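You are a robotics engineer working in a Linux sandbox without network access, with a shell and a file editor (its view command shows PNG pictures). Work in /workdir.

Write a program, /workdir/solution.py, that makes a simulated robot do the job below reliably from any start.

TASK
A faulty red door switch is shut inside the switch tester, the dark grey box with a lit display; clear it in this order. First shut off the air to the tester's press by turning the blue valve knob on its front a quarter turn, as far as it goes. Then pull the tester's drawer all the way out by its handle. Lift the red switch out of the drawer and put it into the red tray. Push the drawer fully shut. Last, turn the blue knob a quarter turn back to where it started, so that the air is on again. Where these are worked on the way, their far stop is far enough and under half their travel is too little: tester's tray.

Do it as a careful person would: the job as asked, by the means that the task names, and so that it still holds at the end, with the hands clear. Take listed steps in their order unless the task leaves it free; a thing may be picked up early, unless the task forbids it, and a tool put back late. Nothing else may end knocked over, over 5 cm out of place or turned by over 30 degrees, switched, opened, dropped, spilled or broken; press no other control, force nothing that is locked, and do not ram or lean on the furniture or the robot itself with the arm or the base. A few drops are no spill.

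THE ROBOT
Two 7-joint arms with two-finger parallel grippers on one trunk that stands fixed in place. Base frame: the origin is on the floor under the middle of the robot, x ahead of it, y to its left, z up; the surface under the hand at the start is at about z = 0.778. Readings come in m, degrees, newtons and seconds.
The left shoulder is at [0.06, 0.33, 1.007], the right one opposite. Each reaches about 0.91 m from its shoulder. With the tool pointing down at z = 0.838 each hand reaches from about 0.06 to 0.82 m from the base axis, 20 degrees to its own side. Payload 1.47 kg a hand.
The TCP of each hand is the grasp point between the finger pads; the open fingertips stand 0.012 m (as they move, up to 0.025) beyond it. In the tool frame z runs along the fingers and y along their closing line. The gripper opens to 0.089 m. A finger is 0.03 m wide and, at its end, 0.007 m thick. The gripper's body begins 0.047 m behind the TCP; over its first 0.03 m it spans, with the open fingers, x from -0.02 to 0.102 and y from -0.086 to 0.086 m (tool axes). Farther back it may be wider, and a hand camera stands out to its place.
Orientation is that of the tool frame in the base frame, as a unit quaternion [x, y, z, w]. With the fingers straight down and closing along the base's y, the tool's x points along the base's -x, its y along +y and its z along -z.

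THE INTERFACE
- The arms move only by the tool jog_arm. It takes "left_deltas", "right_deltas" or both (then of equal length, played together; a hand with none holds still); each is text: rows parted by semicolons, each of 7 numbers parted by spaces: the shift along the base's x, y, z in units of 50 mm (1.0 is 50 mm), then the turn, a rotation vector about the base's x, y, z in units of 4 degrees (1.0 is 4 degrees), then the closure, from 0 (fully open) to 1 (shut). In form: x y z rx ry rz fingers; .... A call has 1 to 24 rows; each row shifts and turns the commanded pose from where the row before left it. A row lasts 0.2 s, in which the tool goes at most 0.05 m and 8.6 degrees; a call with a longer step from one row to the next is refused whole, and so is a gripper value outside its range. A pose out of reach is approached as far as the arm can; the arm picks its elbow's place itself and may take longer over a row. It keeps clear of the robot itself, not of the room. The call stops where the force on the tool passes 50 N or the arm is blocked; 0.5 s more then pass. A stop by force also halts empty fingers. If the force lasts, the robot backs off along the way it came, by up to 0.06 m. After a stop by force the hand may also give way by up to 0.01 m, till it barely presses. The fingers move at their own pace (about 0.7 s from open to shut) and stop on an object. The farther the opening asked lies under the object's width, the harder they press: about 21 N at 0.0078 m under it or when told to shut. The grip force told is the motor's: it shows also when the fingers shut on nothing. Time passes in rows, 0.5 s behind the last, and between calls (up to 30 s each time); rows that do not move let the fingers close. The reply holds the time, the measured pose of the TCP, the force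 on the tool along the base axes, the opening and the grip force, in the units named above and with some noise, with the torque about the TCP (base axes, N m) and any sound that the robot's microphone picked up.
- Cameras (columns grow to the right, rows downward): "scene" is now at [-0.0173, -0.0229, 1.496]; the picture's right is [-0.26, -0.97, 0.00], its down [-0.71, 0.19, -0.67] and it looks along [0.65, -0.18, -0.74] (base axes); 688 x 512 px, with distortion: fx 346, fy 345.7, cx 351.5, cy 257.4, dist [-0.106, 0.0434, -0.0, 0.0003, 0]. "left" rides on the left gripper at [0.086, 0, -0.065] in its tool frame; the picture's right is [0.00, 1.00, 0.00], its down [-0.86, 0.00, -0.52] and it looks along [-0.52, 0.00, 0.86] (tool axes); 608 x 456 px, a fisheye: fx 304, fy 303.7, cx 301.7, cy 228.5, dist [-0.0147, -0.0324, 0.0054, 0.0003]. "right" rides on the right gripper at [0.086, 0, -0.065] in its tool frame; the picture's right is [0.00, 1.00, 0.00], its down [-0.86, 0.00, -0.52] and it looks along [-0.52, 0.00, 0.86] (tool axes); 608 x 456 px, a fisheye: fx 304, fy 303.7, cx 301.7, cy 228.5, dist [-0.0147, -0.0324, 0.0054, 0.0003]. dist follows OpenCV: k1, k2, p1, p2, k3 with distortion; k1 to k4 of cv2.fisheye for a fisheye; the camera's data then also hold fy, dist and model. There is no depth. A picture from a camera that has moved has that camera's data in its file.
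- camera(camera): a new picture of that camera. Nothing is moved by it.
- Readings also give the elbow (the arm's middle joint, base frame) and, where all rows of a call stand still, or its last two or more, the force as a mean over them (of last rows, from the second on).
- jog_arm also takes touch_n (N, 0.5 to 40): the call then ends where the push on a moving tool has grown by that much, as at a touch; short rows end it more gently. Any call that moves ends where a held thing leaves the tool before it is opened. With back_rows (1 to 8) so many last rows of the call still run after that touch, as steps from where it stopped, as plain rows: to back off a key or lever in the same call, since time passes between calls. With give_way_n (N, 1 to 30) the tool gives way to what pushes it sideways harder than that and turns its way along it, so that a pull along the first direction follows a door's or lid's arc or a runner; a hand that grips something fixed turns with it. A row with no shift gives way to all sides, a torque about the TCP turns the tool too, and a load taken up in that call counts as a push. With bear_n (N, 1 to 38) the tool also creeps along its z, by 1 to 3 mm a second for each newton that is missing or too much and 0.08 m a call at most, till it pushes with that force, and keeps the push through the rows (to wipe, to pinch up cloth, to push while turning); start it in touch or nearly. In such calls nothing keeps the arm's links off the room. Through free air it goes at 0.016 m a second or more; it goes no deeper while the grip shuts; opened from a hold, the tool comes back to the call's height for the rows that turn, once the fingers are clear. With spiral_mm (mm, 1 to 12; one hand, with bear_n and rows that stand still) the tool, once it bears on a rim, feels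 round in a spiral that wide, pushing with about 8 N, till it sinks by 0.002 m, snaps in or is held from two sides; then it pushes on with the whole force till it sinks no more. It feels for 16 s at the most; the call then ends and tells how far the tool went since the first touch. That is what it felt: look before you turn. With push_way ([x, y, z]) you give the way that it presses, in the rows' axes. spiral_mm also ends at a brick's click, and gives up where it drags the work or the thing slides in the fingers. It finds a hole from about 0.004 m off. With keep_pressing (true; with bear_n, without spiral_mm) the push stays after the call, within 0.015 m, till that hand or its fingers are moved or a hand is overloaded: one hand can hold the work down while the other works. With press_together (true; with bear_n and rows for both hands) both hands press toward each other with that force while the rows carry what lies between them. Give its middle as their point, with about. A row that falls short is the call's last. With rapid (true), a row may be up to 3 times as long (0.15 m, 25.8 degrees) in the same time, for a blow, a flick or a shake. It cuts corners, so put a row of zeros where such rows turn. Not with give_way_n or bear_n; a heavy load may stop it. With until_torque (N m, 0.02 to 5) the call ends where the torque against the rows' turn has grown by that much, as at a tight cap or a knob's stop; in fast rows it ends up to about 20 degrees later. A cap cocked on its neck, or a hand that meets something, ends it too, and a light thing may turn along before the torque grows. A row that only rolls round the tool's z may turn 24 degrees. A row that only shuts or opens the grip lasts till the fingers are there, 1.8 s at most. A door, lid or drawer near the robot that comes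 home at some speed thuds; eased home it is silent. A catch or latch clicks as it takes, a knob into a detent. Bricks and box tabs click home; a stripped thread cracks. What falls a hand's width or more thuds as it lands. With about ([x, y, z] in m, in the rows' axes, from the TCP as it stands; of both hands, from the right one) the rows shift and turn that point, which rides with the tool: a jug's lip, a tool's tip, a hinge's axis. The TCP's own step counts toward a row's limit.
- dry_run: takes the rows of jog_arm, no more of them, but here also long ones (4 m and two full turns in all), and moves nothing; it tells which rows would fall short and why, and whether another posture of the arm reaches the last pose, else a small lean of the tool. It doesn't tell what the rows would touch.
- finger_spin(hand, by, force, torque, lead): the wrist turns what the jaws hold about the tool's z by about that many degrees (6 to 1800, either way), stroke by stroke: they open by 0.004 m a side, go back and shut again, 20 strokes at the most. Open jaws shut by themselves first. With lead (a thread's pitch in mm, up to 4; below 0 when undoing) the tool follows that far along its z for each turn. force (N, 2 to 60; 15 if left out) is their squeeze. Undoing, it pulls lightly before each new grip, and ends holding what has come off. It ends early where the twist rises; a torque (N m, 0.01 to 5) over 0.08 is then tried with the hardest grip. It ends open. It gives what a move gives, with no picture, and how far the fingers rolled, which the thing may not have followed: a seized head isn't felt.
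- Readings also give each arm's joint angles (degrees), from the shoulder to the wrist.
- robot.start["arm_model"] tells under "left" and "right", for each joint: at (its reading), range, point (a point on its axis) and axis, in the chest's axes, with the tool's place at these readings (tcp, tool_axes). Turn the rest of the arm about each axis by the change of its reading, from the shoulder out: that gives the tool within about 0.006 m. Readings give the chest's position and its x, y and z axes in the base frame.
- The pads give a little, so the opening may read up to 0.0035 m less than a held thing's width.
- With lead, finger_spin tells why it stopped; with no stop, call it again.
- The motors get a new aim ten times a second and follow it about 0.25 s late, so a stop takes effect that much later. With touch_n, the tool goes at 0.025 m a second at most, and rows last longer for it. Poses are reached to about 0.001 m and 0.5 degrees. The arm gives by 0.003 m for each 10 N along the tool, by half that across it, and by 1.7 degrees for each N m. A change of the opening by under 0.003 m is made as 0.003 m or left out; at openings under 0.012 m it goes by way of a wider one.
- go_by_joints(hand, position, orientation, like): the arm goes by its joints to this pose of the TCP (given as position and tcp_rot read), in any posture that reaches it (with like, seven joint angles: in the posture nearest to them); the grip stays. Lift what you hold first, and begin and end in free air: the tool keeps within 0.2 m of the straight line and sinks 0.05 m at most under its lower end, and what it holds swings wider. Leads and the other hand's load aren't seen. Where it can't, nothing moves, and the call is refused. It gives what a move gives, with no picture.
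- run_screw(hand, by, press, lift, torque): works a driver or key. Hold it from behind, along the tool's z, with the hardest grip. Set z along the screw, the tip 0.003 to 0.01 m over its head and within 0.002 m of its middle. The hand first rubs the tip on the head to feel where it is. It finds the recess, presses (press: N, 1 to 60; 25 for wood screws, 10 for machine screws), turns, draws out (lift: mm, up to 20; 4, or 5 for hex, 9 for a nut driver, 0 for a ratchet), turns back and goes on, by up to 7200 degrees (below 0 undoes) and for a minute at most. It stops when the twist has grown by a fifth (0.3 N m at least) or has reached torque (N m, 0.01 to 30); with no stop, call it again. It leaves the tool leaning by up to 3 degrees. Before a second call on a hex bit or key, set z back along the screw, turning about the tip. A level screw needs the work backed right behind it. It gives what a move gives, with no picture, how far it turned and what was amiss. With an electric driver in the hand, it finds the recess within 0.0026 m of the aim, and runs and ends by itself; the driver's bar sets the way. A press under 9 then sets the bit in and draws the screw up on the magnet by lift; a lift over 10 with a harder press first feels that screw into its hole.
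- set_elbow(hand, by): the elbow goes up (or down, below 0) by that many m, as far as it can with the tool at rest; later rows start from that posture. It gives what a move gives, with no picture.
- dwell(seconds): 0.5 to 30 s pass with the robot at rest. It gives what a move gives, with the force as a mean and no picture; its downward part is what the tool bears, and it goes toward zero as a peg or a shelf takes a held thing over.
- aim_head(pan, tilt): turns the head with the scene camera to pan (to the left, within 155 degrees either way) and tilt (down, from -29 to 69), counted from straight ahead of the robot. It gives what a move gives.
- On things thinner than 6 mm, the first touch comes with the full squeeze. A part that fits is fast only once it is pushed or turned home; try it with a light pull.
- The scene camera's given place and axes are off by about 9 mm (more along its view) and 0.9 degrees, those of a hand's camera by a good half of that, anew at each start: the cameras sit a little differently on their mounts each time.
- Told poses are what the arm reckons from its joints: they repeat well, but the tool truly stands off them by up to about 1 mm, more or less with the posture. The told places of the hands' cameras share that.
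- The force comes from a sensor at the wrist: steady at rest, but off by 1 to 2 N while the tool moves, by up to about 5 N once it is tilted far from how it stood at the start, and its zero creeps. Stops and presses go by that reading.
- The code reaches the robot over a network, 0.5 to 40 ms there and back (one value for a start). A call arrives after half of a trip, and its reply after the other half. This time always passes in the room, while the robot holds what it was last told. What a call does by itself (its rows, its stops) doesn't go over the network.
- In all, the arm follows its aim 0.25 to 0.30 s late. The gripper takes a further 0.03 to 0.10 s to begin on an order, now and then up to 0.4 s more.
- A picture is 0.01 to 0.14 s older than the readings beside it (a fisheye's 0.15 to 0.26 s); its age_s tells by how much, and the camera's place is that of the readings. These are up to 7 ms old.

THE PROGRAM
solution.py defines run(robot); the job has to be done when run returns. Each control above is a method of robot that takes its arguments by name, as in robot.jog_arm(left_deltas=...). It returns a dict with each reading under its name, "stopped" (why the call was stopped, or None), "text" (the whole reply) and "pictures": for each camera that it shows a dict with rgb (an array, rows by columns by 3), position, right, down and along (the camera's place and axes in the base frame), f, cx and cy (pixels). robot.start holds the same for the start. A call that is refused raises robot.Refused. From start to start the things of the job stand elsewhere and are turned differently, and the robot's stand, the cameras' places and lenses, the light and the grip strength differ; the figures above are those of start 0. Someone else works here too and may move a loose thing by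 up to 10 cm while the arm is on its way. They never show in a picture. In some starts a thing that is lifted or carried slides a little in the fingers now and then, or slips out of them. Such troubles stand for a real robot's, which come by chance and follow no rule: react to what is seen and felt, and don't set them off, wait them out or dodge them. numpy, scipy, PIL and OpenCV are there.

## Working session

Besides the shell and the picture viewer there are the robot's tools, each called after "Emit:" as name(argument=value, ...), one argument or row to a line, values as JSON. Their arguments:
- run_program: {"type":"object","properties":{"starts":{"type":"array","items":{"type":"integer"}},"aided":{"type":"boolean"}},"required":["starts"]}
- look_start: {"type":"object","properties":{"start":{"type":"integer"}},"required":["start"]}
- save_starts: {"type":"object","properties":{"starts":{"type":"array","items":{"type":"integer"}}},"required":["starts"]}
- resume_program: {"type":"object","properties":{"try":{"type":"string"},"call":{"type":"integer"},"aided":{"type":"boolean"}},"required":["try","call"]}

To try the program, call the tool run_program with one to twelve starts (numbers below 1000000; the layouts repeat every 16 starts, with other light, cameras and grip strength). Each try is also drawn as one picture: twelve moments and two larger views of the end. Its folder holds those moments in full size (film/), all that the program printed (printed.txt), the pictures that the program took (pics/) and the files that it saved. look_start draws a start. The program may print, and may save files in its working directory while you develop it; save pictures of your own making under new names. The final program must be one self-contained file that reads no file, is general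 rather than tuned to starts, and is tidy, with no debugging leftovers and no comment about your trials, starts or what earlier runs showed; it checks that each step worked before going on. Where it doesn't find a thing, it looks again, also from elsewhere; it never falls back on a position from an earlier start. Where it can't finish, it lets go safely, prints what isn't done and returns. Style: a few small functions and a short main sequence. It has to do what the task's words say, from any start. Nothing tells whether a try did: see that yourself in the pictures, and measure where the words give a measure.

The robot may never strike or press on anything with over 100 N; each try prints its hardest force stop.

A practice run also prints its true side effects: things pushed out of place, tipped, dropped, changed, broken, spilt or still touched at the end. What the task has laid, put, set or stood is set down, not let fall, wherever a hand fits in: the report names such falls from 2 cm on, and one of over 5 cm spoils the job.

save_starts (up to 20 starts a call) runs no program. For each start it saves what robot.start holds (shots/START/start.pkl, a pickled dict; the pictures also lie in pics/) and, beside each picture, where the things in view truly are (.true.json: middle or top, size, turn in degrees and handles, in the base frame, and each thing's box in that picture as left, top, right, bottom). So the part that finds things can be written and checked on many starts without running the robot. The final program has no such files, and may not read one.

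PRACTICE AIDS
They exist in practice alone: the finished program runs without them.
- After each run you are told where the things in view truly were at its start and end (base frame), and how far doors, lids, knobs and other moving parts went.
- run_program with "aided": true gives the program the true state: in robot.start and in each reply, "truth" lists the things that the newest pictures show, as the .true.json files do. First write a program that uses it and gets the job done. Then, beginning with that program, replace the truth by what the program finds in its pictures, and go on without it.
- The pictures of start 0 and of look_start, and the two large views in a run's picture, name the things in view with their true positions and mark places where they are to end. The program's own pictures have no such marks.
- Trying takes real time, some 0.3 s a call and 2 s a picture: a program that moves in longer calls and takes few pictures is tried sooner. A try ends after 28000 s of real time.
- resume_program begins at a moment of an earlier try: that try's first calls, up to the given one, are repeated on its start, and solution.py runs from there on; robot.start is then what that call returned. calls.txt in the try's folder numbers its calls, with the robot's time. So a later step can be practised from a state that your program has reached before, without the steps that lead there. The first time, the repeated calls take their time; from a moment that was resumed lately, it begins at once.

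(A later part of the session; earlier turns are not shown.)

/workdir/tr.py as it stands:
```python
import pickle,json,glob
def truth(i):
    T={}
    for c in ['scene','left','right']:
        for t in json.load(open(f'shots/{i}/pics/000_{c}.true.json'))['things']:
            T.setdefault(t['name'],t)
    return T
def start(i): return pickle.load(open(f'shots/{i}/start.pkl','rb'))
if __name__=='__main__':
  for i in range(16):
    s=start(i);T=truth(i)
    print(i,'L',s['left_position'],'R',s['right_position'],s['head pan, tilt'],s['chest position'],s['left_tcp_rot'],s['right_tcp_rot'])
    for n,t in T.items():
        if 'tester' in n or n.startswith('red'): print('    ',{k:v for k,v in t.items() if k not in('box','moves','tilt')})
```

```bash
cd /workdir; cat > lib.py <<'E'
import numpy as np, cv2
from scipy.spatial.transform import Rotation as Rot
def Rq(q): return Rot.from_quat(q).as_matrix()
def rv(v): return Rot.from_rotvec(np.radians(v)).as_matrix()
DOWN=Rq([0,1,0,0])
def toolR(pitch,roll=0,yaw=0):
    # pitch: degrees below the horizontal; roll 0: camera underneath
    return rv([0,0,yaw])@rv([0,pitch-90,0])@DOWN@rv([0,0,roll])
class Arm:
    def __init__(s,robot,hand):
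        s.r=robot;s.h=hand;s.last=robot.start;s.g=0
    @property
    def p(s): return np.array(s.last[s.h+'_position'])
    @property
    def R(s): return Rq(s.last[s.h+'_tcp_rot'])
    def rows(s,p,R,g,step,ang):
        d=np.array(p)-s.p; w=np.degrees(Rot.from_matrix(R@s.R.T).as_rotvec())
        n=int(max(1,np.ceil(np.linalg.norm(d)/step),np.ceil(np.linalg.norm(w)/ang)))
        return [' '.join('%.4f'%x for x in [*(d/n/.05),*(w/n/4),g])]*n
    def move(s,p=None,R=None,g=None,step=.035,ang=7,**k):
        p=s.p if p is None else p; R=s.R if R is None else R
        if g is not None: s.g=g
        rows=s.rows(p,R,s.g,step,ang)
        for i in range(0,len(rows),24):
            s.last=s.r.jog_arm(**{s.h+'_deltas':';'.join(rows[i:i+24])},**k)
            if s.last['stopped']: break
        s.rep(p,R)
        return s.last
    def rep(s,p=None,R=None):
        l=s.last;h=s.h
        print('t',l['clock'],'p',s.p,'err',None if p is None else np.round((s.p-p)*1e3,1), None if R is None else round(np.degrees(Rot.from_matrix(R@s.R.T).magnitude()),1),'F',l[h+'_contact_force'],'T',l[h+'_ft_torque'],'w',l[h+'_grip_width'],l[h+'_gripper_force'],'q',l[h+'_joint angles'],'stop',l['stopped'])
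    def go(s,p,R,**k):
        s.last=s.r.go_by_joints(hand=s.h,position=list(map(float,p)),orientation=list(map(float,Rot.from_matrix(R).as_quat())),**k);s.rep(p,R)
E
cat > kin.py <<'E'
import numpy as np
from lib import *
from scipy.optimize import least_squares
class Kin:
    def __init__(s,st,hand):
        m=st['arm_model'][hand];s.m=m
        s.at=np.array(m['at']);s.pt=np.array(m['point'])+st['chest position'];s.ax=np.array(m['axis']);s.ax/=np.linalg.norm(s.ax,axis=1)[:,None]
        s.tcp=np.array(m['tcp'])+st['chest position'];s.R0=np.array(m['tool_axes']).T;s.rng=np.array(m['range'])
    def fk(s,q):
        R=np.eye(3);t=np.zeros(3);P=[];A=[]
        for i in range(7):
            P.append(R@s.pt[i]+t);A.append(R@s.ax[i])
            r=cv2.Rodrigues(s.ax[i]*np.radians(q[i]-s.at[i]))[0]
            t=t+R@(s.pt[i]-r@s.pt[i]);R=R@r
        return R@s.tcp+t,R@s.R0,np.array(P),np.array(A)
    def ik(s,p,R,q0,it=60):
        q=np.array(q0,float)
        for _ in range(it):
            pp,RR,P,A=s.fk(q)
            e=np.r_[p-pp,.2*cv2.Rodrigues(R@RR.T)[0].ravel()]
            if np.linalg.norm(e)<2e-4: break
            J=np.vstack([np.cross(A,pp-P).T,.2*A.T])
            dq=np.degrees(J.T@np.linalg.solve(J@J.T+1e-4*np.eye(6),e))
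            q=np.clip(q+dq*min(1,10/np.abs(dq).max()),s.rng[:,0],s.rng[:,1])
        return q,np.linalg.norm(e)
if __name__=='__main__':
    import tr
    np.set_printoptions(precision=3,suppress=True,linewidth=150)
    for i in range(16):
        st=tr.start(i);print(i,st['left_joint angles'],st['right_joint angles'])
    st=tr.start(0)
    for h in ['left','right']:
        k=Kin(st,h);print(k.fk(np.zeros(7)))
E
python3 kin.py
cat > solution.py <<'E'
import sys; sys.path.insert(0,'/workdir')
E
cat lib.py > solution.py; cat >> solution.py <<'E'
def run(robot):
    a=Arm(robot,'right')
    T={t['name']:t for t in robot.start['truth']} if isinstance(robot.start['truth'],list) else None
    print(list(T))
    k=np.array(T["tester's air valve"]['handles'][0]); h=np.array(T["tester's tray"]['handles'][0])
    a.move([h[0]-.22,h[1],1.05],toolR(45))
    print(a.last['text'], list(a.last.get('pictures',{})))
    robot.camera(camera='right')
    a.move([h[0]-.15,h[1],0.98],toolR(20)); robot.camera(camera='right')
    a.move(k-[.1,0,0],toolR(0)); robot.camera(camera='right')
    a.move(k-[.05,0,0],toolR(0)); robot.camera(camera='right')
    robot.camera(camera='scene')
E
```

```text
0 [42.0, 1.4, 5.2, 97.2, -0.1, 81.5, -132.9] [62.1, -46.2, -21.0, 112.0, -16.1, 111.5, -138.8]
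1 [64.5, -42.6, -34.9, 122.1, -22.9, 94.4, -144.7] [37.9, -10.6, 0.5, 100.8, 0.1, 89.8, -141.5]
2 [73.6, -38.1, -28.1, 108.4, -17.5, 105.6, -134.0] [44.1, -13.1, -5.7, 103.3, -1.3, 89.6, -141.7]
3 [82.5, -47.7, -45.0, 99.6, -34.9, 113.8, -147.1] [42.1, -11.6, 6.3, 95.0, 1.3, 96.5, -131.6]
4 [66.7, -31.4, -24.9, 102.9, -13.2, 105.7, -138.6] [35.2, -10.8, 3.6, 105.4, 0.6, 85.4, -141.5]
5 [67.8, -44.9, -23.7, 110.6, -17.6, 111.0, -135.7] [42.8, -13.8, 4.8, 98.1, 1.1, 95.7, -132.5]
6 [43.1, 2.9, 5.0, 95.4, -0.3, 81.8, -131.8] [-63.8, -32.2, 32.3, 113.5, 16.6, 94.3, 145.7]
7 [78.1, -44.9, -27.1, 106.1, -20.6, 114.0, -130.5] [35.3, -7.4, 4.9, 97.3, 0.5, 90.0, -139.8]
8 [85.7, -43.5, -39.6, 102.6, -28.1, 111.0, -136.2] [57.3, -17.0, -18.6, 95.3, -5.5, 100.9, -141.5]
9 [40.2, -5.7, 2.2, 105.1, 0.2, 80.7, -137.6] [74.4, -51.8, -36.6, 119.3, -28.9, 104.2, -138.1]
10 [32.1, -32.5, -15.6, 120.4, -8.3, 91.1, -161.3] [-73.9, -13.6, 37.6, 90.6, 8.4, 100.3, 144.3]
11 [69.0, -38.9, -35.8, 113.2, -21.8, 99.3, -144.0] [59.8, -21.6, -20.7, 108.8, -7.5, 91.6, -139.7]
12 [-56.8, -12.9, 28.1, 97.2, 6.0, 94.2, 151.1] [44.5, -13.3, 4.4, 102.2, 1.0, 91.0, -131.2]
13 [89.7, -55.2, -49.1, 103.2, -42.5, 113.2, -143.5] [26.3, 6.9, 12.5, 86.7, -1.5, 86.6, -141.2]
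14 [76.9, -44.9, -30.4, 118.2, -21.4, 101.8, -130.0] [60.8, -20.9, -21.3, 103.7, -7.5, 95.9, -140.0]
15 [73.0, -42.4, -39.3, 120.1, -25.4, 94.6, -140.3] [35.7, -9.0, 4.2, 103.7, 0.7, 85.3, -140.3]
(array([-0.041,  0.33 ,  1.889]), array([[-1.,  0.,  0.],
       [-0., -1.,  0.],
       [ 0.,  0.,  1.]]), array([[ 0.06 ,  0.33 ,  1.007],
       [ 0.06 ,  0.33 ,  1.007],
       [ 0.06 ,  0.33 ,  1.3  ],
       [ 0.113,  0.33 ,  1.3  ],
       [ 0.035,  0.33 ,  1.642],
       [ 0.035,  0.33 ,  1.642],
       [-0.041,  0.33 ,  1.739]]), array([[ 0.,  0., -1.],
       [-0.,  1.,  0.],
       [-0., -0., -1.],
       [ 0.,  1., -0.],
       [ 0., -0., -1.],
       [-0.,  1., -0.],
       [-0., -0., -1.]]))
(array([-0.041, -0.33 ,  1.889]), array([[-1., -0., -0.],
       [ 0., -1., -0.],
       [-0., -0.,  1.]]), array([[ 0.06 , -0.33 ,  1.007],
       [ 0.06 , -0.33 ,  1.007],
       [ 0.06 , -0.33 ,  1.3  ],
       [ 0.113, -0.33 ,  1.3  ],
       [ 0.035, -0.33 ,  1.642],
       [ 0.035, -0.33 ,  1.642],
       [-0.041, -0.33 ,  1.739]]), array([[ 0.,  0.,  1.],
       [ 0.,  1.,  0.],
       [-0., -0.,  1.],
       [ 0.,  1., -0.],
       [-0.,  0.,  1.],
       [ 0.,  1., -0.],
       [-0., -0.,  1.]]))
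```

Emit:
run_program(
  starts=[0],
  aided=true,
)

```text
start 0: the program ran to its end; ended at 6 s after 9 calls; force stops 0; side effects: none; picture: runs/002_start0/film.png
truly, at the start (base frame, m): tester's air valve middle [0.758, -0.355, 0.968], turned to 90.0 degrees (shut 0.0, open 90.0); tester's tray middle [0.853, -0.252, 0.837], slid to 0.0 (shut 0.0, open 0.19); red reject tray middle [0.304, -0.104, 0.8], turned 77.0 degrees; rubber cover middle [0.564, -0.149, 0.791], turned -90.0 degrees; covered door switch middle [0.581, -0.149, 0.791], turned -90.0 degrees; bare door switch middle [0.554, 0.132, 0.798], turned -52.0 degrees; bare door switch middle [0.599, 0.058, 0.788], turned -33.0 degrees; bare door switch middle [0.598, 0.099, 0.805], turned -63.0 degrees; bare door switch middle [0.627, 0.1, 0.821], turned 91.0 degrees; bare door switch middle [0.621, 0.122, 0.832], turned 157.0 degrees; bare door switch middle [0.622, 0.113, 0.811], turned -64.0 degrees; bare door switch middle [0.575, 0.149, 0.788], turned 169.0 degrees; rubber cover middle [0.609, -0.157, 0.791], turned -90.0 degrees; bare door switch middle [0.642, 0.066, 0.803], turned 83.0 degrees; bare door switch middle [0.606, 0.103, 0.788], turned 91.0 degrees; covered door switch middle [0.626, -0.157, 0.791], turned -90.0 degrees
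truly, at the end (base frame, m): tester's air valve middle [0.758, -0.355, 0.968], turned to 90.0 degrees (shut 0.0, open 90.0); tester's tray middle [0.853, -0.252, 0.837], slid to 0.0 (shut 0.0, open 0.19); red reject tray middle [0.304, -0.104, 0.8], turned 77.0 degrees; count reset button middle [0.765, -0.285, 0.968], slid to -0.0 (shut 0.0, open 0.004); start button middle [0.765, -0.215, 0.968], slid to -0.0 (shut 0.0, open 0.004); green OK tray middle [0.58, -0.415, 0.802], turned -90.0 degrees; tester's power switch middle [0.758, -0.145, 0.968], turned to 90.0 degrees (shut 0.0, open 90.0); rubber cover middle [0.609, -0.157, 0.791], turned -90.0 degrees; covered door switch middle [0.626, -0.157, 0.791], turned -90.0 degrees; rubber cover middle [0.564, -0.149, 0.791], turned -90.0 degrees; covered door switch middle [0.581, -0.149, 0.791], turned -90.0 degrees; tester's ram middle [0.885, -0.25, 0.927], slid to -0.0 (shut 0.0, open 0.027); parts scale middle [0.755, -0.57, 0.789], turned -90.0 degrees; bare door switch middle [0.725, -0.049, 0.801], turned -74.0 degrees; parts scale tare button middle [0.669, -0.625, 0.799], slid to -0.0 (shut 0.0, open 0.002); bare door switch middle [0.842, -0.091, 0.813], turned -23.0 degrees
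truly, parts that move: tester's air valve turns from 0 (shut) to 90 (open) degrees: 90 at the start, 90 to 90 on the way, 90 at the end; tester's tray slides from 0 (shut) to 190 (open) mm: 0 at the start, 0 to 0 on the way, 0 at the end; start button slides from 0 (shut) to 4 (open) mm: -0 at the start, -0 to -0 on the way, -0 at the end; count reset button slides from 0 (shut) to 4 (open) mm: -0 at the start, -0 to -0 on the way, -0 at the end; tester's power switch turns from 0 (shut) to 90 (open) degrees: 90 at the start, 90 to 90 on the way, 90 at the end; cover's boot slides from 0 (shut) to 4 (open) mm: 0 at the start, 0 to 0 on the way, 0 at the end; switch plunger slides from 0 (shut) to 8 (open) mm: 0.1 at the start, 0 to 0.1 on the way, 0 at the end; tester's ram slides from 0 (shut) to 27 (open) mm: -0 at the start, -0 to -0 on the way, -0 at the end
["tester's air valve", "tester's tray", 'red reject tray', 'rubber cover', 'covered door switch', 'bare door switch']
t 2.2 p [ 0.5086 -0.2495  1.0498] err [-0.4  0.5 -0.2] 0.2 F [-0.1, 0.9, -0.1] T [-0.09, -0.02, -0.12] w 0.0889 0.0 q [54.5, -38.4, -38.5, 146.0, -66.1, 35.1, -120.0] stop None
clock: 2.2
left_position: [0.3904, -0.0258, 1.0778]
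left_tcp_rot: [0.0, 1.0, 0.0, 0.0]
left_contact_force: [0.0, -0.3, -0.1]
left_ft_torque: [0.03, 0.0, -0.01]
left_grip_width: 0.0889
left_gripper_force: 0.1
left_joint angles: [42.0, 1.4, 5.2, 97.1, -0.1, 81.5, -132.9]
left_elbow: [0.101, 0.2871, 1.2991]
right_position: [0.5086, -0.2495, 1.0498]
right_tcp_rot: [0.001, 0.924, -0.001, 0.382]
right_contact_force: [-0.1, 0.9, -0.1]
right_ft_torque: [-0.09, -0.02, -0.12]
right_grip_width: 0.0889
right_gripper_force: 0.0
right_joint angles: [54.5, -38.4, -38.5, 146.0, -66.1, 35.1, -120.0]
right_elbow: [-0.0008, -0.4708, 1.262]
right joints allow a turn about the tool's z of: [360.0, -60.0]
chest position: [0.0001, 0.0001, 1.0068]
chest axes: [[1.0, 0.0, 0.0], [0.0, 1.0, 0.0], [0.0, 0.0, 1.0]]
head pan, tilt: [-15.1, 47.6] []
t 3.6 p [ 0.5791 -0.25    0.9796] err [ 0.1  0.  -0.4] 0.3 F [0.0, 1.3, 0.2] T [-0.07, 0.03, -0.19] w 0.0889 0.1 q [66.8, -15.5, -56.5, 142.3, -149.4, 29.5, -35.7] stop None
t 5.3 p [ 0.6287 -0.3222  0.9724] err [-23.3  32.8   4.4] 6.3 F [-0.2, 1.0, 0.5] T [-0.02, 0.07, -0.15] w 0.0889 0.0 q [92.8, -40.3, -92.6, 141.2, -175.1, 48.4, -43.4] stop None
t 6.1 p [ 0.633  -0.3249  0.9713] err [-69.   30.1   3.3] 6.2 F [-0.1, 0.3, 0.2] T [-0.02, 0.01, -0.06] w 0.0889 0.0 q [92.6, -52.0, -93.0, 140.6, -175.4, 49.1, -55.0] stop None
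```

```bash
cd /workdir; ls -R runs/002_start0 | head -50; cat runs/002_start0/calls.txt | cut -c1-200; cat > mont.py <<'E'
import sys,glob,numpy as np
from PIL import Image
def mont(fs,out,cols=2,sc=1):
    ims=[Image.open(f).convert('RGB') for f in fs]
    w=int(max(i.width for i in ims)*sc);h=int(max(i.height for i in ims)*sc)
    M=Image.new('RGB',(w*cols,h*((len(ims)+cols-1)//cols)))
    for j,i in enumerate(ims): M.paste(i.resize((int(i.width*sc),int(i.height*sc)),Image.LANCZOS),(w*(j%cols),h*(j//cols)))
    M.save(out)
if __name__=='__main__': mont(sys.argv[3:],'pics/v.png',int(sys.argv[1]),float(sys.argv[2]))
E
python3 mont.py 2 1 $(ls runs/002_start0/pics/*.png | grep -v 000_)
```

```text
runs/002_start0:
calls.txt
film
film.png
pics
printed.txt
solution.py

runs/002_start0/film:
00_0s.png
01_0s.png
02_5s.png
03_5s.png
04_5s.png
05_5s.png
06_6s.png
07_6s.png
08_6s.png
09_6s.png
10_6s.png
11_6s.png

runs/002_start0/pics:
000_left.json
000_left.png
000_right.json
000_right.png
000_scene.json
000_scene.png
002_right.json
002_right.png
004_right.json
004_right.png
007_right.json
007_right.png
009_right.json
009_right.png
010_scene.json
010_scene.png
1 2.2 s jog_arm
2 2.2 s camera
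3 3.6 s jog_arm
4 3.7 s camera
5 5.3 s jog_arm
6 5.3 s camera
7 6.1 s jog_arm
8 6.2 s camera
9 6.2 s camera
```

View /workdir/pics/v.png

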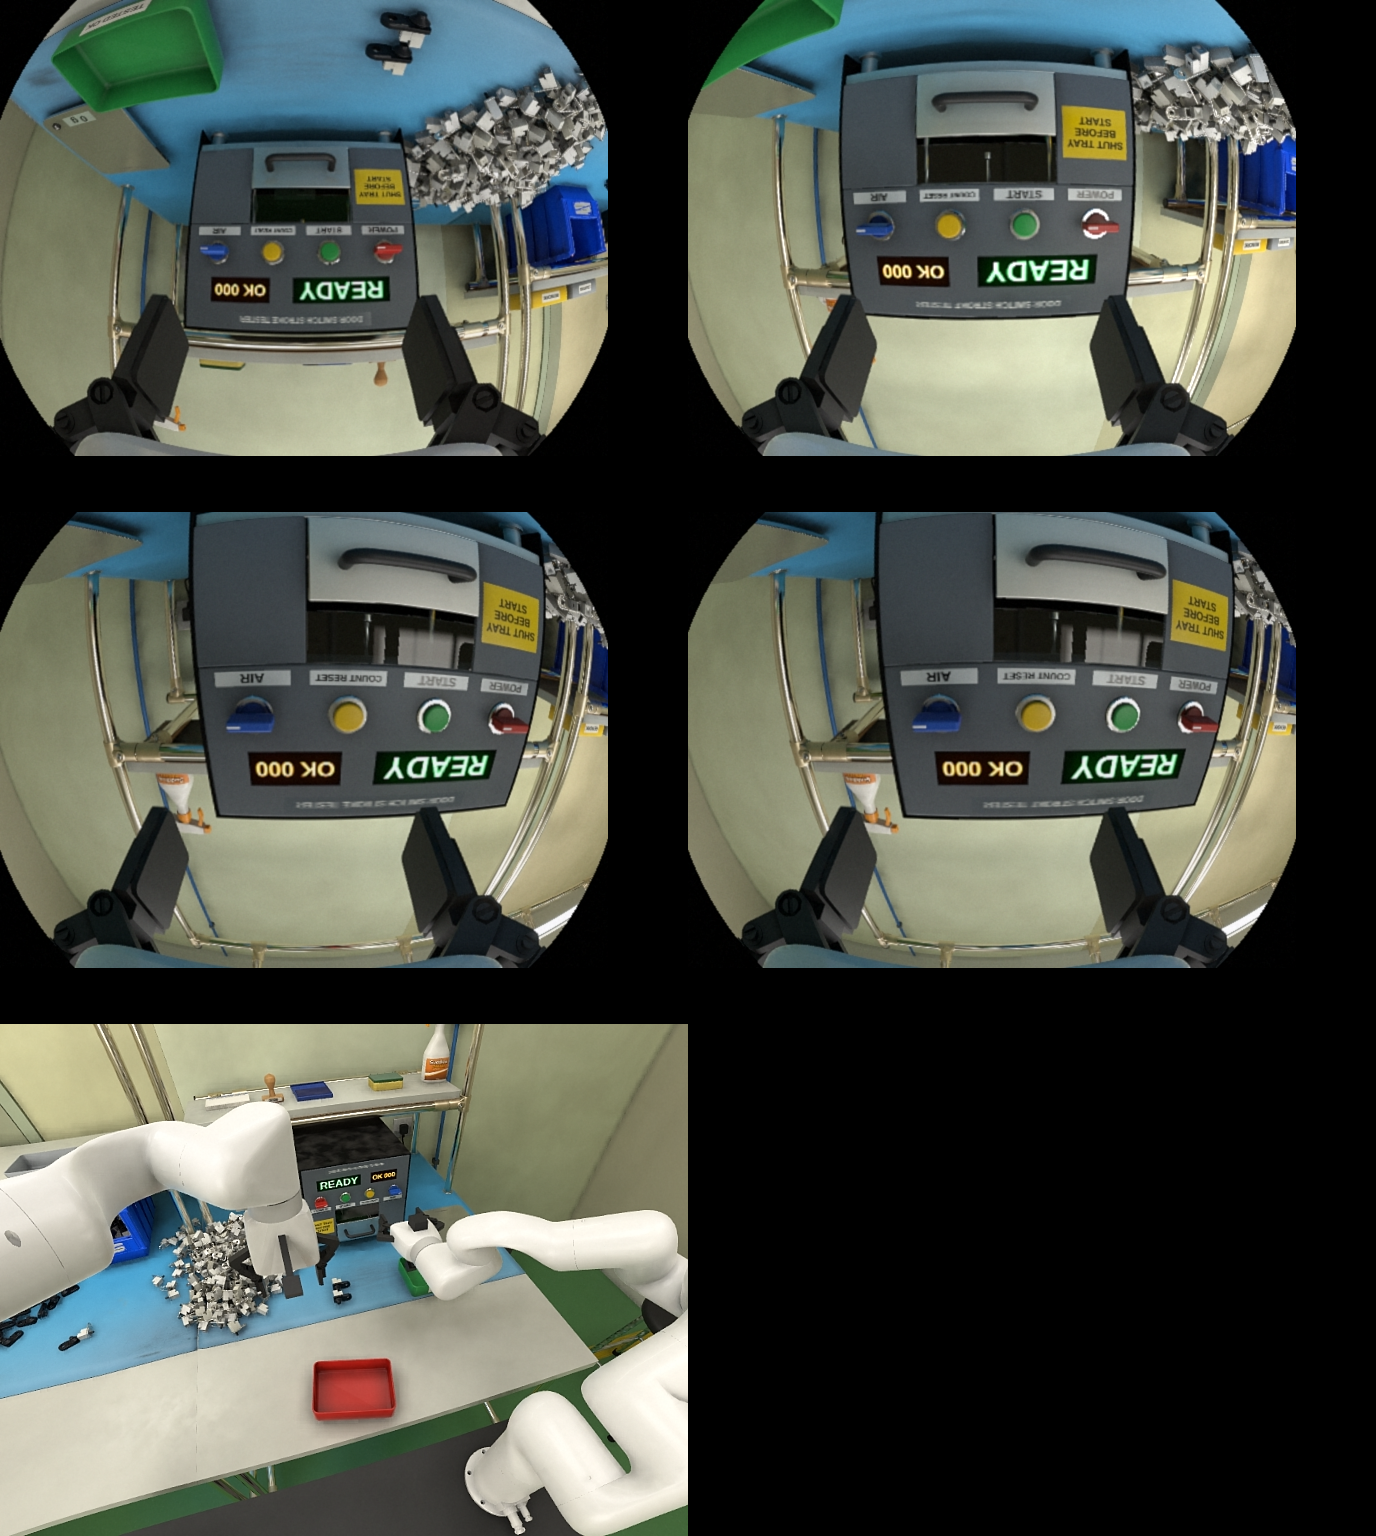

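```bash
cd /workdir; cat > t1.py <<'E'
from kin import *
import tr
np.set_printoptions(precision=2,suppress=True,linewidth=170)
print(toolR(0,90),toolR(0,-90))
for i in [0,9,2,7,4,5]:
    st=tr.start(i);T=tr.truth(i)
    k=np.array(T["tester's air valve"]['handles'][0]); h=np.array(T["tester's tray"]['handles'][0])
    hand='right' if h[1]<0 else 'left'
    K=Kin(st,hand);q=np.array([0,-20,0,130,0,-30,0.])
    print(i,hand)
    for n,p,R in [('view',k+[-.2,.1,.05],toolR(20,180)),('pre',k-[.08,0,0],toolR(0,-90)),('knob',k,toolR(0,-90)),('turned',k,toolR(0,180)),('handle',h,toolR(30,-90)),('out',h-[.19,0,0],toolR(30,-90)),('out-',h-[.24,0,-.03],toolR(30,-90))]:
        q,e=K.ik(p,R,q);P=K.fk(q)[2];print('  ',n,np.round(q),round(e,4),'wrist',P[5],'elbow',P[3])
E
python3 t1.py
```

```text
[[-0.  0.  1.]
 [ 1.  0.  0.]
 [-0.  1. -0.]] [[-0. -0.  1.]
 [-1.  0.  0.]
 [-0. -1. -0.]]
0 right
   view [ -9.  -6.  29. 158.  26. -44.  -9.] 0.0 wrist [ 0.29 -0.24  1.03] elbow [ 0.08 -0.31  1.3 ]
   pre [-27.  40.  27. 131.  -6. -77.  75.] 0.0 wrist [ 0.43 -0.33  0.89] elbow [ 0.27 -0.41  1.2 ]
   knob [-24.  48.  26. 113.  -6. -66.  73.] 0.0 wrist [ 0.51 -0.33  0.9 ] elbow [ 0.3  -0.41  1.17]
   turned [ -0.  45.  -4. 113.  -3. -68.   4.] 0.0 wrist [ 0.51 -0.36  0.89] elbow [ 0.3  -0.34  1.18]
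   handle [-10.  43.  29. 116.  30. -43.  56.] 0.0 wrist [ 0.48 -0.21  0.93] elbow [ 0.29 -0.34  1.19]
   out [-17.  29.  39. 155.  27. -66.  71.] 0.0 wrist [ 0.29 -0.22  0.92] elbow [ 0.24 -0.35  1.24]
   out- [-20.  16.  46. 166.  31. -63.  77.] 0.0 wrist [ 0.24 -0.23  0.95] elbow [ 0.18 -0.33  1.28]
9 right
   view [-21.  11.  65. 143.  56. -57. -34.] 0.0 wrist [ 0.3  -0.11  1.04] elbow [ 0.15 -0.31  1.29]
   pre [-37.  62.  62. 128.   3. -83.  39.] 0.0 wrist [ 0.43 -0.2   0.92] elbow [ 0.3  -0.46  1.12]
   knob [-31.  66.  59. 110.   2. -71.  37.] 0.0 wrist [ 0.51 -0.19  0.92] elbow [ 0.32 -0.43  1.1 ]
   turned [-11.  49.  28. 110.   8. -69. -24.] 0.0 wrist [ 0.51 -0.22  0.9 ] elbow [ 0.31 -0.35  1.16]
   handle [-14.  66.  61.  99.  43. -61.  20.] 0.0 wrist [ 0.5  -0.08  0.96] elbow [ 0.34 -0.35  1.11]
   out [-22.  62.  69. 139.  40. -88.  39.] 0.0001 wrist [ 0.3  -0.09  0.94] elbow [ 0.33 -0.39  1.13]
   out- [-24.  59.  76. 147.  47. -94.  42.] 0.0001 wrist [ 0.25 -0.09  0.97] elbow [ 0.32 -0.39  1.15]
2 left
   view [-21.  15.  67. 141.  58. -60. -37.] 0.0 wrist [0.3  0.1  1.05] elbow [0.17 0.32 1.29]
   pre [  23.   51.   23.  103.   37.  -77. -121.] 0.0 wrist [0.43 0.01 0.9 ] elbow [0.29 0.21 1.15]
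   knob [  23.   59.   19.   83.   35.  -66. -126.] 0.0 wrist [0.51 0.   0.91] elbow [0.31 0.2  1.11]
   turned [  9.  69.  47.  80.  22. -73. -54.] 0.0001 wrist [ 0.51 -0.02  0.92] elbow [0.34 0.25 1.08]
   handle [  14.   45.   17.  106.   45.  -41. -124.] 0.0 wrist [0.48 0.11 0.93] elbow [0.29 0.26 1.18]
   out [  13.   30.   28.  145.   45.  -63. -108.] 0.0 wrist [0.29 0.13 0.92] elbow [0.24 0.26 1.24]
   out- [  14.   20.   33.  153.   53.  -62. -106.] 0.0 wrist [0.24 0.13 0.95] elbow [0.19 0.27 1.27]
7 left
   view [ -3.   1.  12. 151.  12. -43.  -6.] 0.0 wrist [0.34 0.29 1.03] elbow [0.12 0.32 1.3 ]
   pre [ 21.  44.  -3. 115.  21. -69. -96.] 0.0 wrist [0.48 0.19 0.89] elbow [0.29 0.24 1.18]
   knob [ 20.  53.  -4.  94.  20. -58. -97.] 0.0 wrist [0.56 0.19 0.89] elbow [0.31 0.24 1.14]
   turned [ -1.  58.  28.  92.  15. -63. -31.] 0.0 wrist [0.56 0.16 0.9 ] elbow [0.33 0.31 1.13]
   handle [ 10.  44.  -8. 109.   1. -32. -84.] 0.0 wrist [0.53 0.31 0.92] elbow [0.3  0.3  1.18]
   out [ 15.  25.  -9. 150.   4. -55. -86.] 0.0001 wrist [0.34 0.31 0.92] elbow [0.23 0.29 1.25]
   out- [ 17.  14. -10. 161.   7. -55. -88.] 0.0 wrist [0.29 0.3  0.95] elbow [0.18 0.3  1.28]
4 left
   view [ -1.  23.  29. 120.  44. -43. -37.] 0.0 wrist [0.45 0.15 1.05] elbow [0.22 0.31 1.26]
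   pre [  29.   63.   -4.   73.   37.  -51. -111.] 0.0 wrist [0.58 0.07 0.9 ] elbow [0.31 0.19 1.09]
   knob [ 41. 101. -90.  43.  73.  -8. -66.] 0.0001 wrist [0.66 0.13 0.9 ] elbow [0.31 0.18 0.95]
   turned [ 40. 103. -97.  42.  83.  -6.  21.] 0.0001 wrist [0.66 0.12 0.9 ] elbow [0.31 0.19 0.95]
   handle [  49.   89.  -75.   64.  118.   22. -130.] 0.0001 wrist [0.64 0.15 0.93] elbow [0.29 0.14 1.  ]
   out [  85.   79.  -76.  115.  143.   28. -159.] 0.0001 wrist [0.46 0.13 0.96] elbow [0.13 0.05 1.05]
   out- [  95.   73.  -80.  126.  141.   28. -160.] 0.0 wrist [0.41 0.13 0.99] elbow [0.08 0.04 1.08]
5 left
   view [-10.  -5.  33. 157.  30. -45. -11.] 0.0 wrist [0.29 0.23 1.03] elbow [0.08 0.31 1.3 ]
   pre [  15.   43.   16.  119.   27.  -77. -108.] 0.0 wrist [0.43 0.12 0.9 ] elbow [0.28 0.25 1.19]
   knob [  15.   50.   13.  101.   25.  -67. -111.] 0.0 wrist [0.51 0.12 0.9 ] elbow [0.31 0.25 1.15]
   turned [ -4.  59.  42.  99.  17. -73. -42.] 0.0 wrist [0.51 0.09 0.91] elbow [0.33 0.32 1.12]
   handle [   6.   39.    8.  118.   21.  -39. -105.] 0.0 wrist [0.48 0.23 0.92] elbow [0.28 0.3  1.2 ]
   out [  6.  23.  14. 156.  22. -61. -96.] 0.0 wrist [0.29 0.24 0.92] elbow [0.22 0.3  1.26]
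   out- [  8.  11.  18. 167.  27. -59. -95.] 0.0 wrist [0.24 0.24 0.95] elbow [0.16 0.3  1.28]
```

```bash
cd /workdir; cat lib.py > solution.py; cat >> solution.py <<'E'
def run(robot):
    T={t['name']:t for t in robot.start['truth']}
    k=np.array(T["tester's air valve"]['handles'][0]); h=np.array(T["tester's tray"]['handles'][0])
    hand,other=('right','left') if h[1]<0 else ('left','right')
    a=Arm(robot,hand); b=Arm(robot,other); sg=1 if other=='left' else -1
    b.move([.25,sg*.45,1.2],rv([0,0,sg*0])@DOWN)
    a.last=b.last
    cam=lambda c=hand: robot.camera(camera=c)
    a.go([h[0]-.15,h[1],1.03],toolR(15,180),like=[0,0,0,140,0,-40,0]); cam(); cam('scene')
    a.move(k-[.09,0,0],toolR(0,180)); cam()
    a.move(k-[.09,0,0],toolR(0,-90),ang=8); cam()
    a.move(g=1)
    a.move(k-[.05,0,0]); cam()
    a.move(k-[.01,0,0],touch_n=3,step=.004); cam()
    a.move(a.p-[.015,0,0]);
    a.move(g=.65); cam()
    a.move(k-[.017,0,0],step=.01); cam()
    a.move(g=1);a.move(); cam()
    a.move(R=rv([-100,0,0])@a.R,ang=4,until_torque=.5); print(a.last['text']);cam();cam('scene')
    a.move(g=.65); cam()
    a.move(k-[.09,0,0]); cam()
    a.move(h+[-.08,0,.06],toolR(30,-90),g=.6); cam();cam('scene')
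E
```

```text
(no output)
```

Emit:
run_program(
  starts=[0,4],
  aided=true,
)

```text
start 0: the program ran to its end; ended at 34 s after 31 calls; force stops 0; side effects: none; picture: runs/003_start0/film.png
truly, at the start (base frame, m): tester's air valve middle [0.758, -0.355, 0.968], turned to 90.0 degrees (shut 0.0, open 90.0); tester's tray middle [0.853, -0.252, 0.837], slid to 0.0 (shut 0.0, open 0.19); red reject tray middle [0.304, -0.104, 0.8], turned 77.0 degrees; rubber cover middle [0.564, -0.149, 0.791], turned -90.0 degrees; covered door switch middle [0.581, -0.149, 0.791], turned -90.0 degrees; bare door switch middle [0.554, 0.132, 0.798], turned -52.0 degrees; bare door switch middle [0.599, 0.058, 0.788], turned -33.0 degrees; bare door switch middle [0.598, 0.099, 0.805], turned -63.0 degrees; bare door switch middle [0.627, 0.1, 0.821], turned 91.0 degrees; bare door switch middle [0.621, 0.122, 0.832], turned 157.0 degrees; bare door switch middle [0.622, 0.113, 0.811], turned -64.0 degrees; bare door switch middle [0.575, 0.149, 0.788], turned 169.0 degrees; rubber cover middle [0.609, -0.157, 0.791], turned -90.0 degrees; bare door switch middle [0.642, 0.066, 0.803], turned 83.0 degrees; bare door switch middle [0.606, 0.103, 0.788], turned 91.0 degrees; covered door switch middle [0.626, -0.157, 0.791], turned -90.0 degrees
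truly, at the end (base frame, m): tester's air valve middle [0.758, -0.355, 0.968], turned to -0.0 degrees (shut 0.0, open 90.0); tester's tray middle [0.853, -0.252, 0.837], slid to 0.0 (shut 0.0, open 0.19); red reject tray middle [0.304, -0.104, 0.8], turned 77.0 degrees; count reset button middle [0.765, -0.285, 0.968], slid to -0.0 (shut 0.0, open 0.004); start button middle [0.765, -0.215, 0.968], slid to -0.0 (shut 0.0, open 0.004); tester's power switch middle [0.758, -0.145, 0.968], turned to 90.0 degrees (shut 0.0, open 90.0); rubber cover middle [0.609, -0.157, 0.791], turned -90.0 degrees; covered door switch middle [0.626, -0.157, 0.791], turned -90.0 degrees; cover's boot middle [0.599, -0.143, 0.791], slid to 0.0 (shut 0.0, open 0.004); covered door switch middle [0.581, -0.149, 0.791], turned -90.0 degrees; rubber cover middle [0.564, -0.149, 0.791], turned -90.0 degrees; cover's boot middle [0.554, -0.135, 0.791], slid to 0.0 (shut 0.0, open 0.004); green OK tray middle [0.58, -0.415, 0.802], turned -90.0 degrees; tester's ram middle [0.885, -0.25, 0.927], slid to -0.0 (shut 0.0, open 0.027); bare door switch middle [0.725, -0.049, 0.801], turned -74.0 degrees; bare door switch middle [0.757, -0.052, 0.788], turned 12.0 degrees
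truly, parts that move: tester's air valve turns from 0 (shut) to 90 (open) degrees: 90 at the start, -0 to 90 on the way, -0 at the end; tester's tray slides from 0 (shut) to 190 (open) mm: 0 at the start, 0 to 0 on the way, 0 at the end; start button slides from 0 (shut) to 4 (open) mm: -0 at the start, -0 to -0 on the way, -0 at the end; count reset button slides from 0 (shut) to 4 (open) mm: -0 at the start, -0 to -0 on the way, -0 at the end; tester's power switch turns from 0 (shut) to 90 (open) degrees: 90 at the start, 90 to 90 on the way, 90 at the end; cover's boot slides from 0 (shut) to 4 (open) mm: 0 at the start, 0 to 0 on the way, 0 at the end; switch plunger slides from 0 (shut) to 8 (open) mm: 0 at the start, 0 to 0.1 on the way, 0.1 at the end; parts scale tare button slides from 0 (shut) to 2 (open) mm: -0 at the start, -0 to -0 on the way, -0 at the end
.0, 0.02, -0.13] w 0.0 17.0 q [-14.7, 40.6, 12.7, 124.0, -5.4, -73.4, 83.5] stop None
t 19.4 p [ 0.7041 -0.3555  0.9682] err [0.  0.  0.1] 0.0 F [-0.2, 0.6, 0.2] T [0.0, 0.03, -0.08] w 0.0308 0.1 q [-14.7, 40.6, 12.7, 124.0, -5.4, -73.4, 83.5] stop None
t 20.8 p [ 0.7352 -0.355   0.9678] err [ 0.2  0.  -0.2] 0.1 F [-0.3, 0.8, 0.1] T [0.0, 0.01, -0.13] w 0.0308 0.1 q [-14.0, 43.8, 12.9, 116.9, -5.2, -69.4, 83.2] stop None
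t 22.0 p [ 0.7351 -0.3551  0.9678] err [-0.1 -0.1  0. ] 0.1 F [-0.1, 0.9, -0.2] T [-0.08, -0.01, -0.15] w 0.008 21.3 q [-14.0, 43.7, 12.8, 117.0, -5.2, -69.4, 83.1] stop None
t 22.8 p [ 0.7351 -0.3551  0.9678] err [0. 0. 0.] 0.2 F [-0.1, 0.9, 0.1] T [-0.11, 0.01, -0.2] w 0.008 21.1 q [-14.0, 43.7, 12.8, 116.9, -5.2, -69.4, 83.0] stop None
t 28.3 p [ 0.7352 -0.3554  0.9675] err [ 0.1 -0.3 -0.3] 9.8 F [0.3, 0.5, -0.1] T [0.53, -0.02, -0.1] w 0.008 20.7 q [7.9, 43.8, -14.5, 116.8, -3.0, -70.0, 10.9] stop stopped in row 24 (right hand): the torque grew by the amount asked; the commanded pose is now the measured one
clock: 28.3
left_position: [0.25, 0.449, 1.1993]
left_tcp_rot: [0.0, 1.0, 0.0, 0.0]
left_contact_force: [0.0, 0.0, -0.3]
left_ft_torque: [-0.01, 0.0, 0.0]
left_grip_width: 0.0889
left_gripper_force: 0.0
left_joint angles: [52.6, -59.9, -27.1, 108.4, -28.7, 124.9, -159.2]
left_elbow: [-0.0611, 0.527, 1.194]
right_position: [0.7352, -0.3554, 0.9675]
right_tcp_rot: [0.708, 0.002, 0.706, 0.0]
right_contact_force: [0.3, 0.5, -0.1]
right_ft_torque: [0.53, -0.02, -0.1]
right_grip_width: 0.008
right_gripper_force: 20.7
right_joint angles: [7.9, 43.8, -14.5, 116.8, -3.0, -70.0, 10.9]
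right_elbow: [0.2991, -0.31, 1.1831]
right joints allow a turn about the tool's z of: [290.0, -290.0]
chest position: [0.0001, -0.0, 1.0068]
chest axes: [[1.0, 0.0, 0.0], [0.0, 1.0, 0.0001], [0.0, -0.0001, 1.0]]
head pan, tilt: [-15.1, 47.6]
heard: click
stopped in row 24 (right hand): the torque grew by the amount asked; the commanded pose is now the measured one
t 29.6 p [ 0.7351 -0.3555  0.9676] err [-0.1 -0.1  0.1] 1.1 F [0.1, 0.4, 0.1] T [0.0, 0.02, -0.07] w 0.0308 0.0 q [8.1, 43.9, -14.9, 116.8, -3.1, -70.1, 10.1] stop None
t 30.8 p [ 0.6618 -0.3543  0.9682] err [-0.2  0.7  0.2] 0.0 F [0.2, 0.6, 0.1] T [0.0, 0.02, -0.09] w 0.0308 0.0 q [9.1, 36.9, -15.3, 133.0, -3.4, -79.3, 8.5] stop None
t 34.2 p [ 0.6489 -0.2506  0.9173] err [-0.1 -0.6 -0.7] 0.5 F [-0.2, 0.4, 0.2] T [-0.02, 0.02, -0.05] w 0.036 0.1 q [2.3, 20.9, 15.1, 137.1, 26.8, -40.8, 73.1] stop None

start 4: the program ran to its end; ended at 33 s after 31 calls; force stops 0; side effects: none; picture: runs/003_start4/film.png
truly, at the start (base frame, m): tester's air valve middle [0.908, 0.095, 0.968], turned to 90.0 degrees (shut 0.0, open 90.0); tester's tray middle [1.003, 0.197, 0.837], slid to 0.0 (shut 0.0, open 0.19); red reject tray middle [0.457, 0.169, 0.8], turned 41.0 degrees
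truly, at the end (base frame, m): tester's air valve middle [0.908, 0.095, 0.968], turned to -0.0 degrees (shut 0.0, open 90.0); tester's tray middle [1.003, 0.197, 0.837], slid to 0.0 (shut 0.0, open 0.19); red reject tray middle [0.457, 0.169, 0.8], turned 41.0 degrees; count reset button middle [0.915, 0.165, 0.968], slid to -0.0 (shut 0.0, open 0.004); start button middle [0.915, 0.235, 0.968], slid to -0.0 (shut 0.0, open 0.004); tester's power switch middle [0.908, 0.305, 0.968], turned to 90.0 degrees (shut 0.0, open 90.0); rubber cover middle [0.759, 0.293, 0.791], turned -90.0 degrees; covered door switch middle [0.776, 0.293, 0.791], turned -90.0 degrees; cover's boot middle [0.749, 0.307, 0.791], slid to 0.0 (shut 0.0, open 0.004); covered door switch middle [0.731, 0.301, 0.791], turned -90.0 degrees; rubber cover middle [0.714, 0.301, 0.791], turned -90.0 degrees; green OK tray middle [0.73, 0.035, 0.802], turned -90.0 degrees; tester's ram middle [1.035, 0.2, 0.927], slid to -0.0 (shut 0.0, open 0.027); bare door switch middle [0.875, 0.401, 0.801], turned -74.0 degrees; bare door switch middle [0.908, 0.398, 0.788], turned 12.0 degrees; bare door switch middle [0.89, 0.426, 0.811], turned -67.0 degrees
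truly, parts that move: tester's air valve turns from 0 (shut) to 90 (open) degrees: 90 at the start, -0 to 90 on the way, -0 at the end; tester's tray slides from 0 (shut) to 190 (open) mm: 0 at the start, 0 to 0 on the way, 0 at the end; count reset button slides from 0 (shut) to 4 (open) mm: -0 at the start, -0 to -0 on the way, -0 at the end; start button slides from 0 (shut) to 4 (open) mm: -0 at the start, -0 to -0 on the way, -0 at the end; tester's power switch turns from 0 (shut) to 90 (open) degrees: 90 at the start, 90 to 90 on the way, 90 at the end; cover's boot slides from 0 (shut) to 4 (open) mm: 0 at the start, 0 to 0 on the way, 0 at the end; switch plunger slides from 0 (shut) to 8 (open) mm: 0 at the start, 0 to 0.1 on the way, 0.1 at the end; parts scale tare button slides from 0 (shut) to 2 (open) mm: -0 at the start, -0 to -0 on the way, -0 at the end
] w 0.0 22.7 q [46.9, 77.6, -47.5, 66.7, 46.9, -31.7, -81.1] stop None
t 17.1 p [0.855  0.0954 0.9675] err [0.2 0.  0.7] 0.0 F [-0.1, 0.5, -0.3] T [-0.02, -0.04, -0.09] w 0.0309 0.0 q [46.9, 77.6, -47.5, 66.6, 46.9, -31.6, -81.1] stop None
t 19.2 p [0.8854 0.0956 0.9679] err [ 0.4  0.6 -0.1] 0.0 F [0.0, 0.3, -0.2] T [-0.02, -0.02, -0.07] w 0.0309 0.1 q [43.1, 88.8, -61.2, 49.4, 63.0, -20.7, -84.2] stop None
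t 21.1 p [0.8854 0.0956 0.9679] err [0. 0. 0.] 0.2 F [0.1, 1.0, 0.1] T [-0.15, -0.06, 0.41] w 0.0081 27.9 q [43.2, 88.9, -61.4, 49.4, 63.3, -20.5, -84.1] stop None
t 21.9 p [0.8854 0.0955 0.9679] err [ 0.  -0.1  0. ] 0.2 F [1.5, 2.2, -0.3] T [-0.1, 0.0, 0.08] w 0.0081 28.1 q [43.3, 89.0, -61.8, 49.4, 63.8, -20.3, -84.1] stop None
t 27.2 p [0.8852 0.0953 0.9675] err [-0.2 -0.2 -0.4] 10.0 F [3.1, -1.6, -0.3] T [0.06, -0.05, -0.02] w 0.0081 27.8 q [35.4, 89.7, -46.3, 29.6, 84.6, -23.1, -32.2] stop stopped in row 24 (left hand): the torque grew by the amount asked; the commanded pose is now the measured one
clock: 27.2
left_position: [0.8852, 0.0953, 0.9675]
left_tcp_rot: [0.708, -0.002, 0.706, 0.002]
left_contact_force: [3.1, -1.6, -0.3]
left_ft_torque: [0.06, -0.05, -0.02]
left_grip_width: 0.0081
left_gripper_force: 27.8
left_joint angles: [35.4, 89.7, -46.3, 29.6, 84.6, -23.1, -32.2]
left_elbow: [0.3211, 0.1909, 0.9719]
right_position: [0.2503, -0.4494, 1.2001]
right_tcp_rot: [0.0, 1.0, -0.001, 0.001]
right_contact_force: [0.1, 0.1, 0.2]
right_ft_torque: [-0.01, 0.01, 0.02]
right_grip_width: 0.0888
right_gripper_force: 0.1
right_joint angles: [52.5, -59.7, -27.1, 108.2, -28.8, 124.9, -159.4]
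right_elbow: [-0.061, -0.5271, 1.1949]
left joints allow a turn about the tool's z of: [360.0, -210.0]
chest position: [0.0002, -0.0, 1.0073]
chest axes: [[1.0, 0.0, -0.0001], [0.0, 1.0, 0.0], [0.0001, 0.0, 1.0]]
head pan, tilt: [19.5, 53.3]
heard: click
stopped in row 24 (left hand): the torque grew by the amount asked; the commanded pose is now the measured one
t 28.2 p [0.8852 0.0955 0.9675] err [0.  0.2 0. ] 0.5 F [-0.1, 0.7, -0.4] T [-0.02, -0.05, -0.12] w 0.0309 0.0 q [35.3, 89.9, -46.4, 29.3, 84.5, -23.2, -31.5] stop None
t 30.0 p [0.8116 0.0948 0.9685] err [-0.4 -0.2  0.5] 0.0 F [-0.1, 1.0, -0.3] T [-0.02, -0.05, -0.16] w 0.0309 0.0 q [39.8, 62.8, -21.2, 79.4, 39.1, -47.6, -7.0] stop None
t 33.3 p [0.7994 0.1999 0.9182] err [ 0.4 -0.1  0.2] 0.2 F [-0.2, 0.3, -0.4] T [-0.03, -0.06, -0.04] w 0.036 0.1 q [39.8, 46.0, -40.2, 101.0, -18.6, -19.4, -44.0] stop None
```

```bash
cd /workdir; head -9 runs/003_start0/printed.txt; head -9 runs/003_start4/printed.txt; ls runs/003_start0/pics/*.png | xargs -n1 basename | xargs; python3 mont.py 3 .75 $(ls runs/003_start0/pics/*.png | grep -v 000_ | sed -n '1,4p;6p;9,12p;13,15p')
```

```text
t 4.4 p [0.25   0.449  1.1992] err [ 0.  -1.  -0.8] 0.0 F [0.0, 0.3, -0.3] T [-0.05, -0.01, -0.01] w 0.0889 0.1 q [52.6, -59.9, -27.1, 108.4, -28.7, 124.9, -159.2] stop None
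t 8.4 p [ 0.5788 -0.2502  1.0298] err [-0.2 -0.2 -0.2] 0.3 F [-0.3, 0.7, 0.3] T [-0.02, 0.02, -0.1] w 0.0889 0.1 q [24.9, 1.7, -5.3, 153.1, 24.1, -51.6, -10.2] stop None
t 10.1 p [ 0.6623 -0.3551  0.9682] err [ 0.3 -0.1  0.2] 0.3 F [-0.3, -0.1, 0.1] T [-0.01, 0.02, 0.02] w 0.0889 0.2 q [7.6, 36.6, -13.1, 133.0, -2.8, -79.1, 8.4] stop None
t 13.1 p [ 0.6623 -0.3546  0.9675] err [ 0.3  0.4 -0.5] 0.4 F [-0.4, 0.7, -0.6] T [0.0, -0.07, -0.1] w 0.0889 0.1 q [-15.2, 36.8, 12.4, 133.0, -5.5, -78.6, 84.0] stop None
t 14.5 p [ 0.6623 -0.355   0.968 ] err [ 0.  -0.4  0.5] 0.1 F [-0.4, 0.6, 0.0] T [-0.01, 0.0, -0.1] w 0.0 16.2 q [-15.1, 36.8, 12.3, 133.0, -5.6, -78.7, 83.9] stop None
t 15.5 p [ 0.7019 -0.3544  0.9677] err [-0.1  0.6 -0.3] 0.0 F [-0.1, 0.5, -0.2] T [0.0, -0.02, -0.07] w 0.0 17.2 q [-14.4, 40.4, 12.5, 124.5, -5.3, -73.8, 83.6] stop None
t 17.5 p [ 0.7195 -0.3554  0.9683] err [-22.5  -0.4   0.3] 0.1 F [-0.7, 0.8, 0.4] T [-0.01, 0.01, -0.09] w 0.0 15.3 q [-14.3, 42.1, 12.6, 120.5, -5.3, -71.5, 83.4] stop stopped in row 7 (right hand): the force on the tool changed by as much as was asked; the commanded pose now lies on the row's line, as far along as the tool got
t 18.4 p [ 0.7041 -0.3555  0.9681] err [-0.4 -0.1 -0.2] 0.0 F [-0.2, 0.8, 0.2] T [0.0, 0.02, -0.13] w 0.0 17.0 q [-14.7, 40.6, 12.7, 124.0, -5.4, -73.4, 83.5] stop None
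t 19.4 p [ 0.7041 -0.3555  0.9682] err [0.  0.  0.1] 0.0 F [-0.2, 0.6, 0.2] T [0.0, 0.03, -0.08] w 0.0308 0.1 q [-14.7, 40.6, 12.7, 124.0, -5.4, -73.4, 83.5] stop None
t 3.0 p [ 0.2498 -0.4501  1.199 ] err [-0.2 -0.1 -1. ] 0.2 F [0.5, 0.8, 0.0] T [-0.12, 0.04, 0.02] w 0.0888 0.1 q [52.5, -60.1, -27.2, 108.5, -28.8, 124.8, -159.4] stop None
t 6.5 p [0.7284 0.1996 1.0297] err [-0.6 -0.4 -0.3] 0.4 F [-0.2, 0.3, -0.5] T [-0.03, -0.07, -0.06] w 0.0888 0.2 q [26.9, 24.9, -7.7, 118.5, 29.3, -39.8, -14.4] stop None
t 8.2 p [0.8124 0.0947 0.9685] err [ 0.4 -0.3  0.5] 0.3 F [0.0, 0.4, -0.6] T [-0.02, -0.07, -0.07] w 0.0888 0.2 q [33.1, 62.1, -9.7, 77.0, 37.5, -51.1, -16.2] stop None
t 11.1 p [0.8124 0.0952 0.9685] err [0.4 0.2 0.5] 0.2 F [0.2, 0.4, -0.4] T [-0.02, -0.04, -0.07] w 0.0888 0.0 q [51.9, 69.1, -43.3, 82.9, 40.7, -40.0, -78.5] stop None
t 12.5 p [0.8126 0.0953 0.9685] err [0.2 0.1 0. ] 0.0 F [0.0, 0.5, -0.6] T [-0.02, -0.08, -0.09] w 0.0 23.0 q [51.9, 69.1, -43.3, 82.9, 40.7, -40.0, -78.5] stop None
t 13.4 p [0.852  0.0951 0.969 ] err [0.  0.1 1. ] 0.2 F [-0.2, -0.1, -0.2] T [-0.02, -0.03, -0.02] w 0.0 22.8 q [47.3, 76.6, -46.9, 68.1, 45.9, -32.4, -80.7] stop None
t 15.3 p [0.8699 0.0954 0.9673] err [-22.1   0.4  -0.7] 0.0 F [-0.9, 0.3, -0.2] T [-0.01, -0.06, -0.07] w 0.0 22.4 q [44.9, 81.8, -51.1, 59.1, 51.9, -27.6, -82.7] stop stopped in row 7 (left hand): the force on the tool changed by as much as was asked; the commanded pose now lies on the row's line, as far along as the tool got
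t 16.0 p [0.8548 0.0954 0.9668] err [-0.1  0.  -0.5] 0.0 F [0.3, 0.5, -0.1] T [-0.01, -0.03, -0.08] w 0.0 22.7 q [46.9, 77.6, -47.5, 66.7, 46.9, -31.7, -81.1] stop None
t 17.1 p [0.855  0.0954 0.9675] err [0.2 0.  0.7] 0.0 F [-0.1, 0.5, -0.3] T [-0.02, -0.04, -0.09] w 0.0309 0.0 q [46.9, 77.6, -47.5, 66.6, 46.9, -31.6, -81.1] stop None
000_left.png 000_right.png 000_scene.png 004_right.png 005_scene.png 007_right.png 009_right.png 013_right.png 015_right.png 018_right.png 021_right.png 024_right.png 027_right.png 028_scene.png 030_right.png 032_right.png 035_right.png 036_scene.png
```

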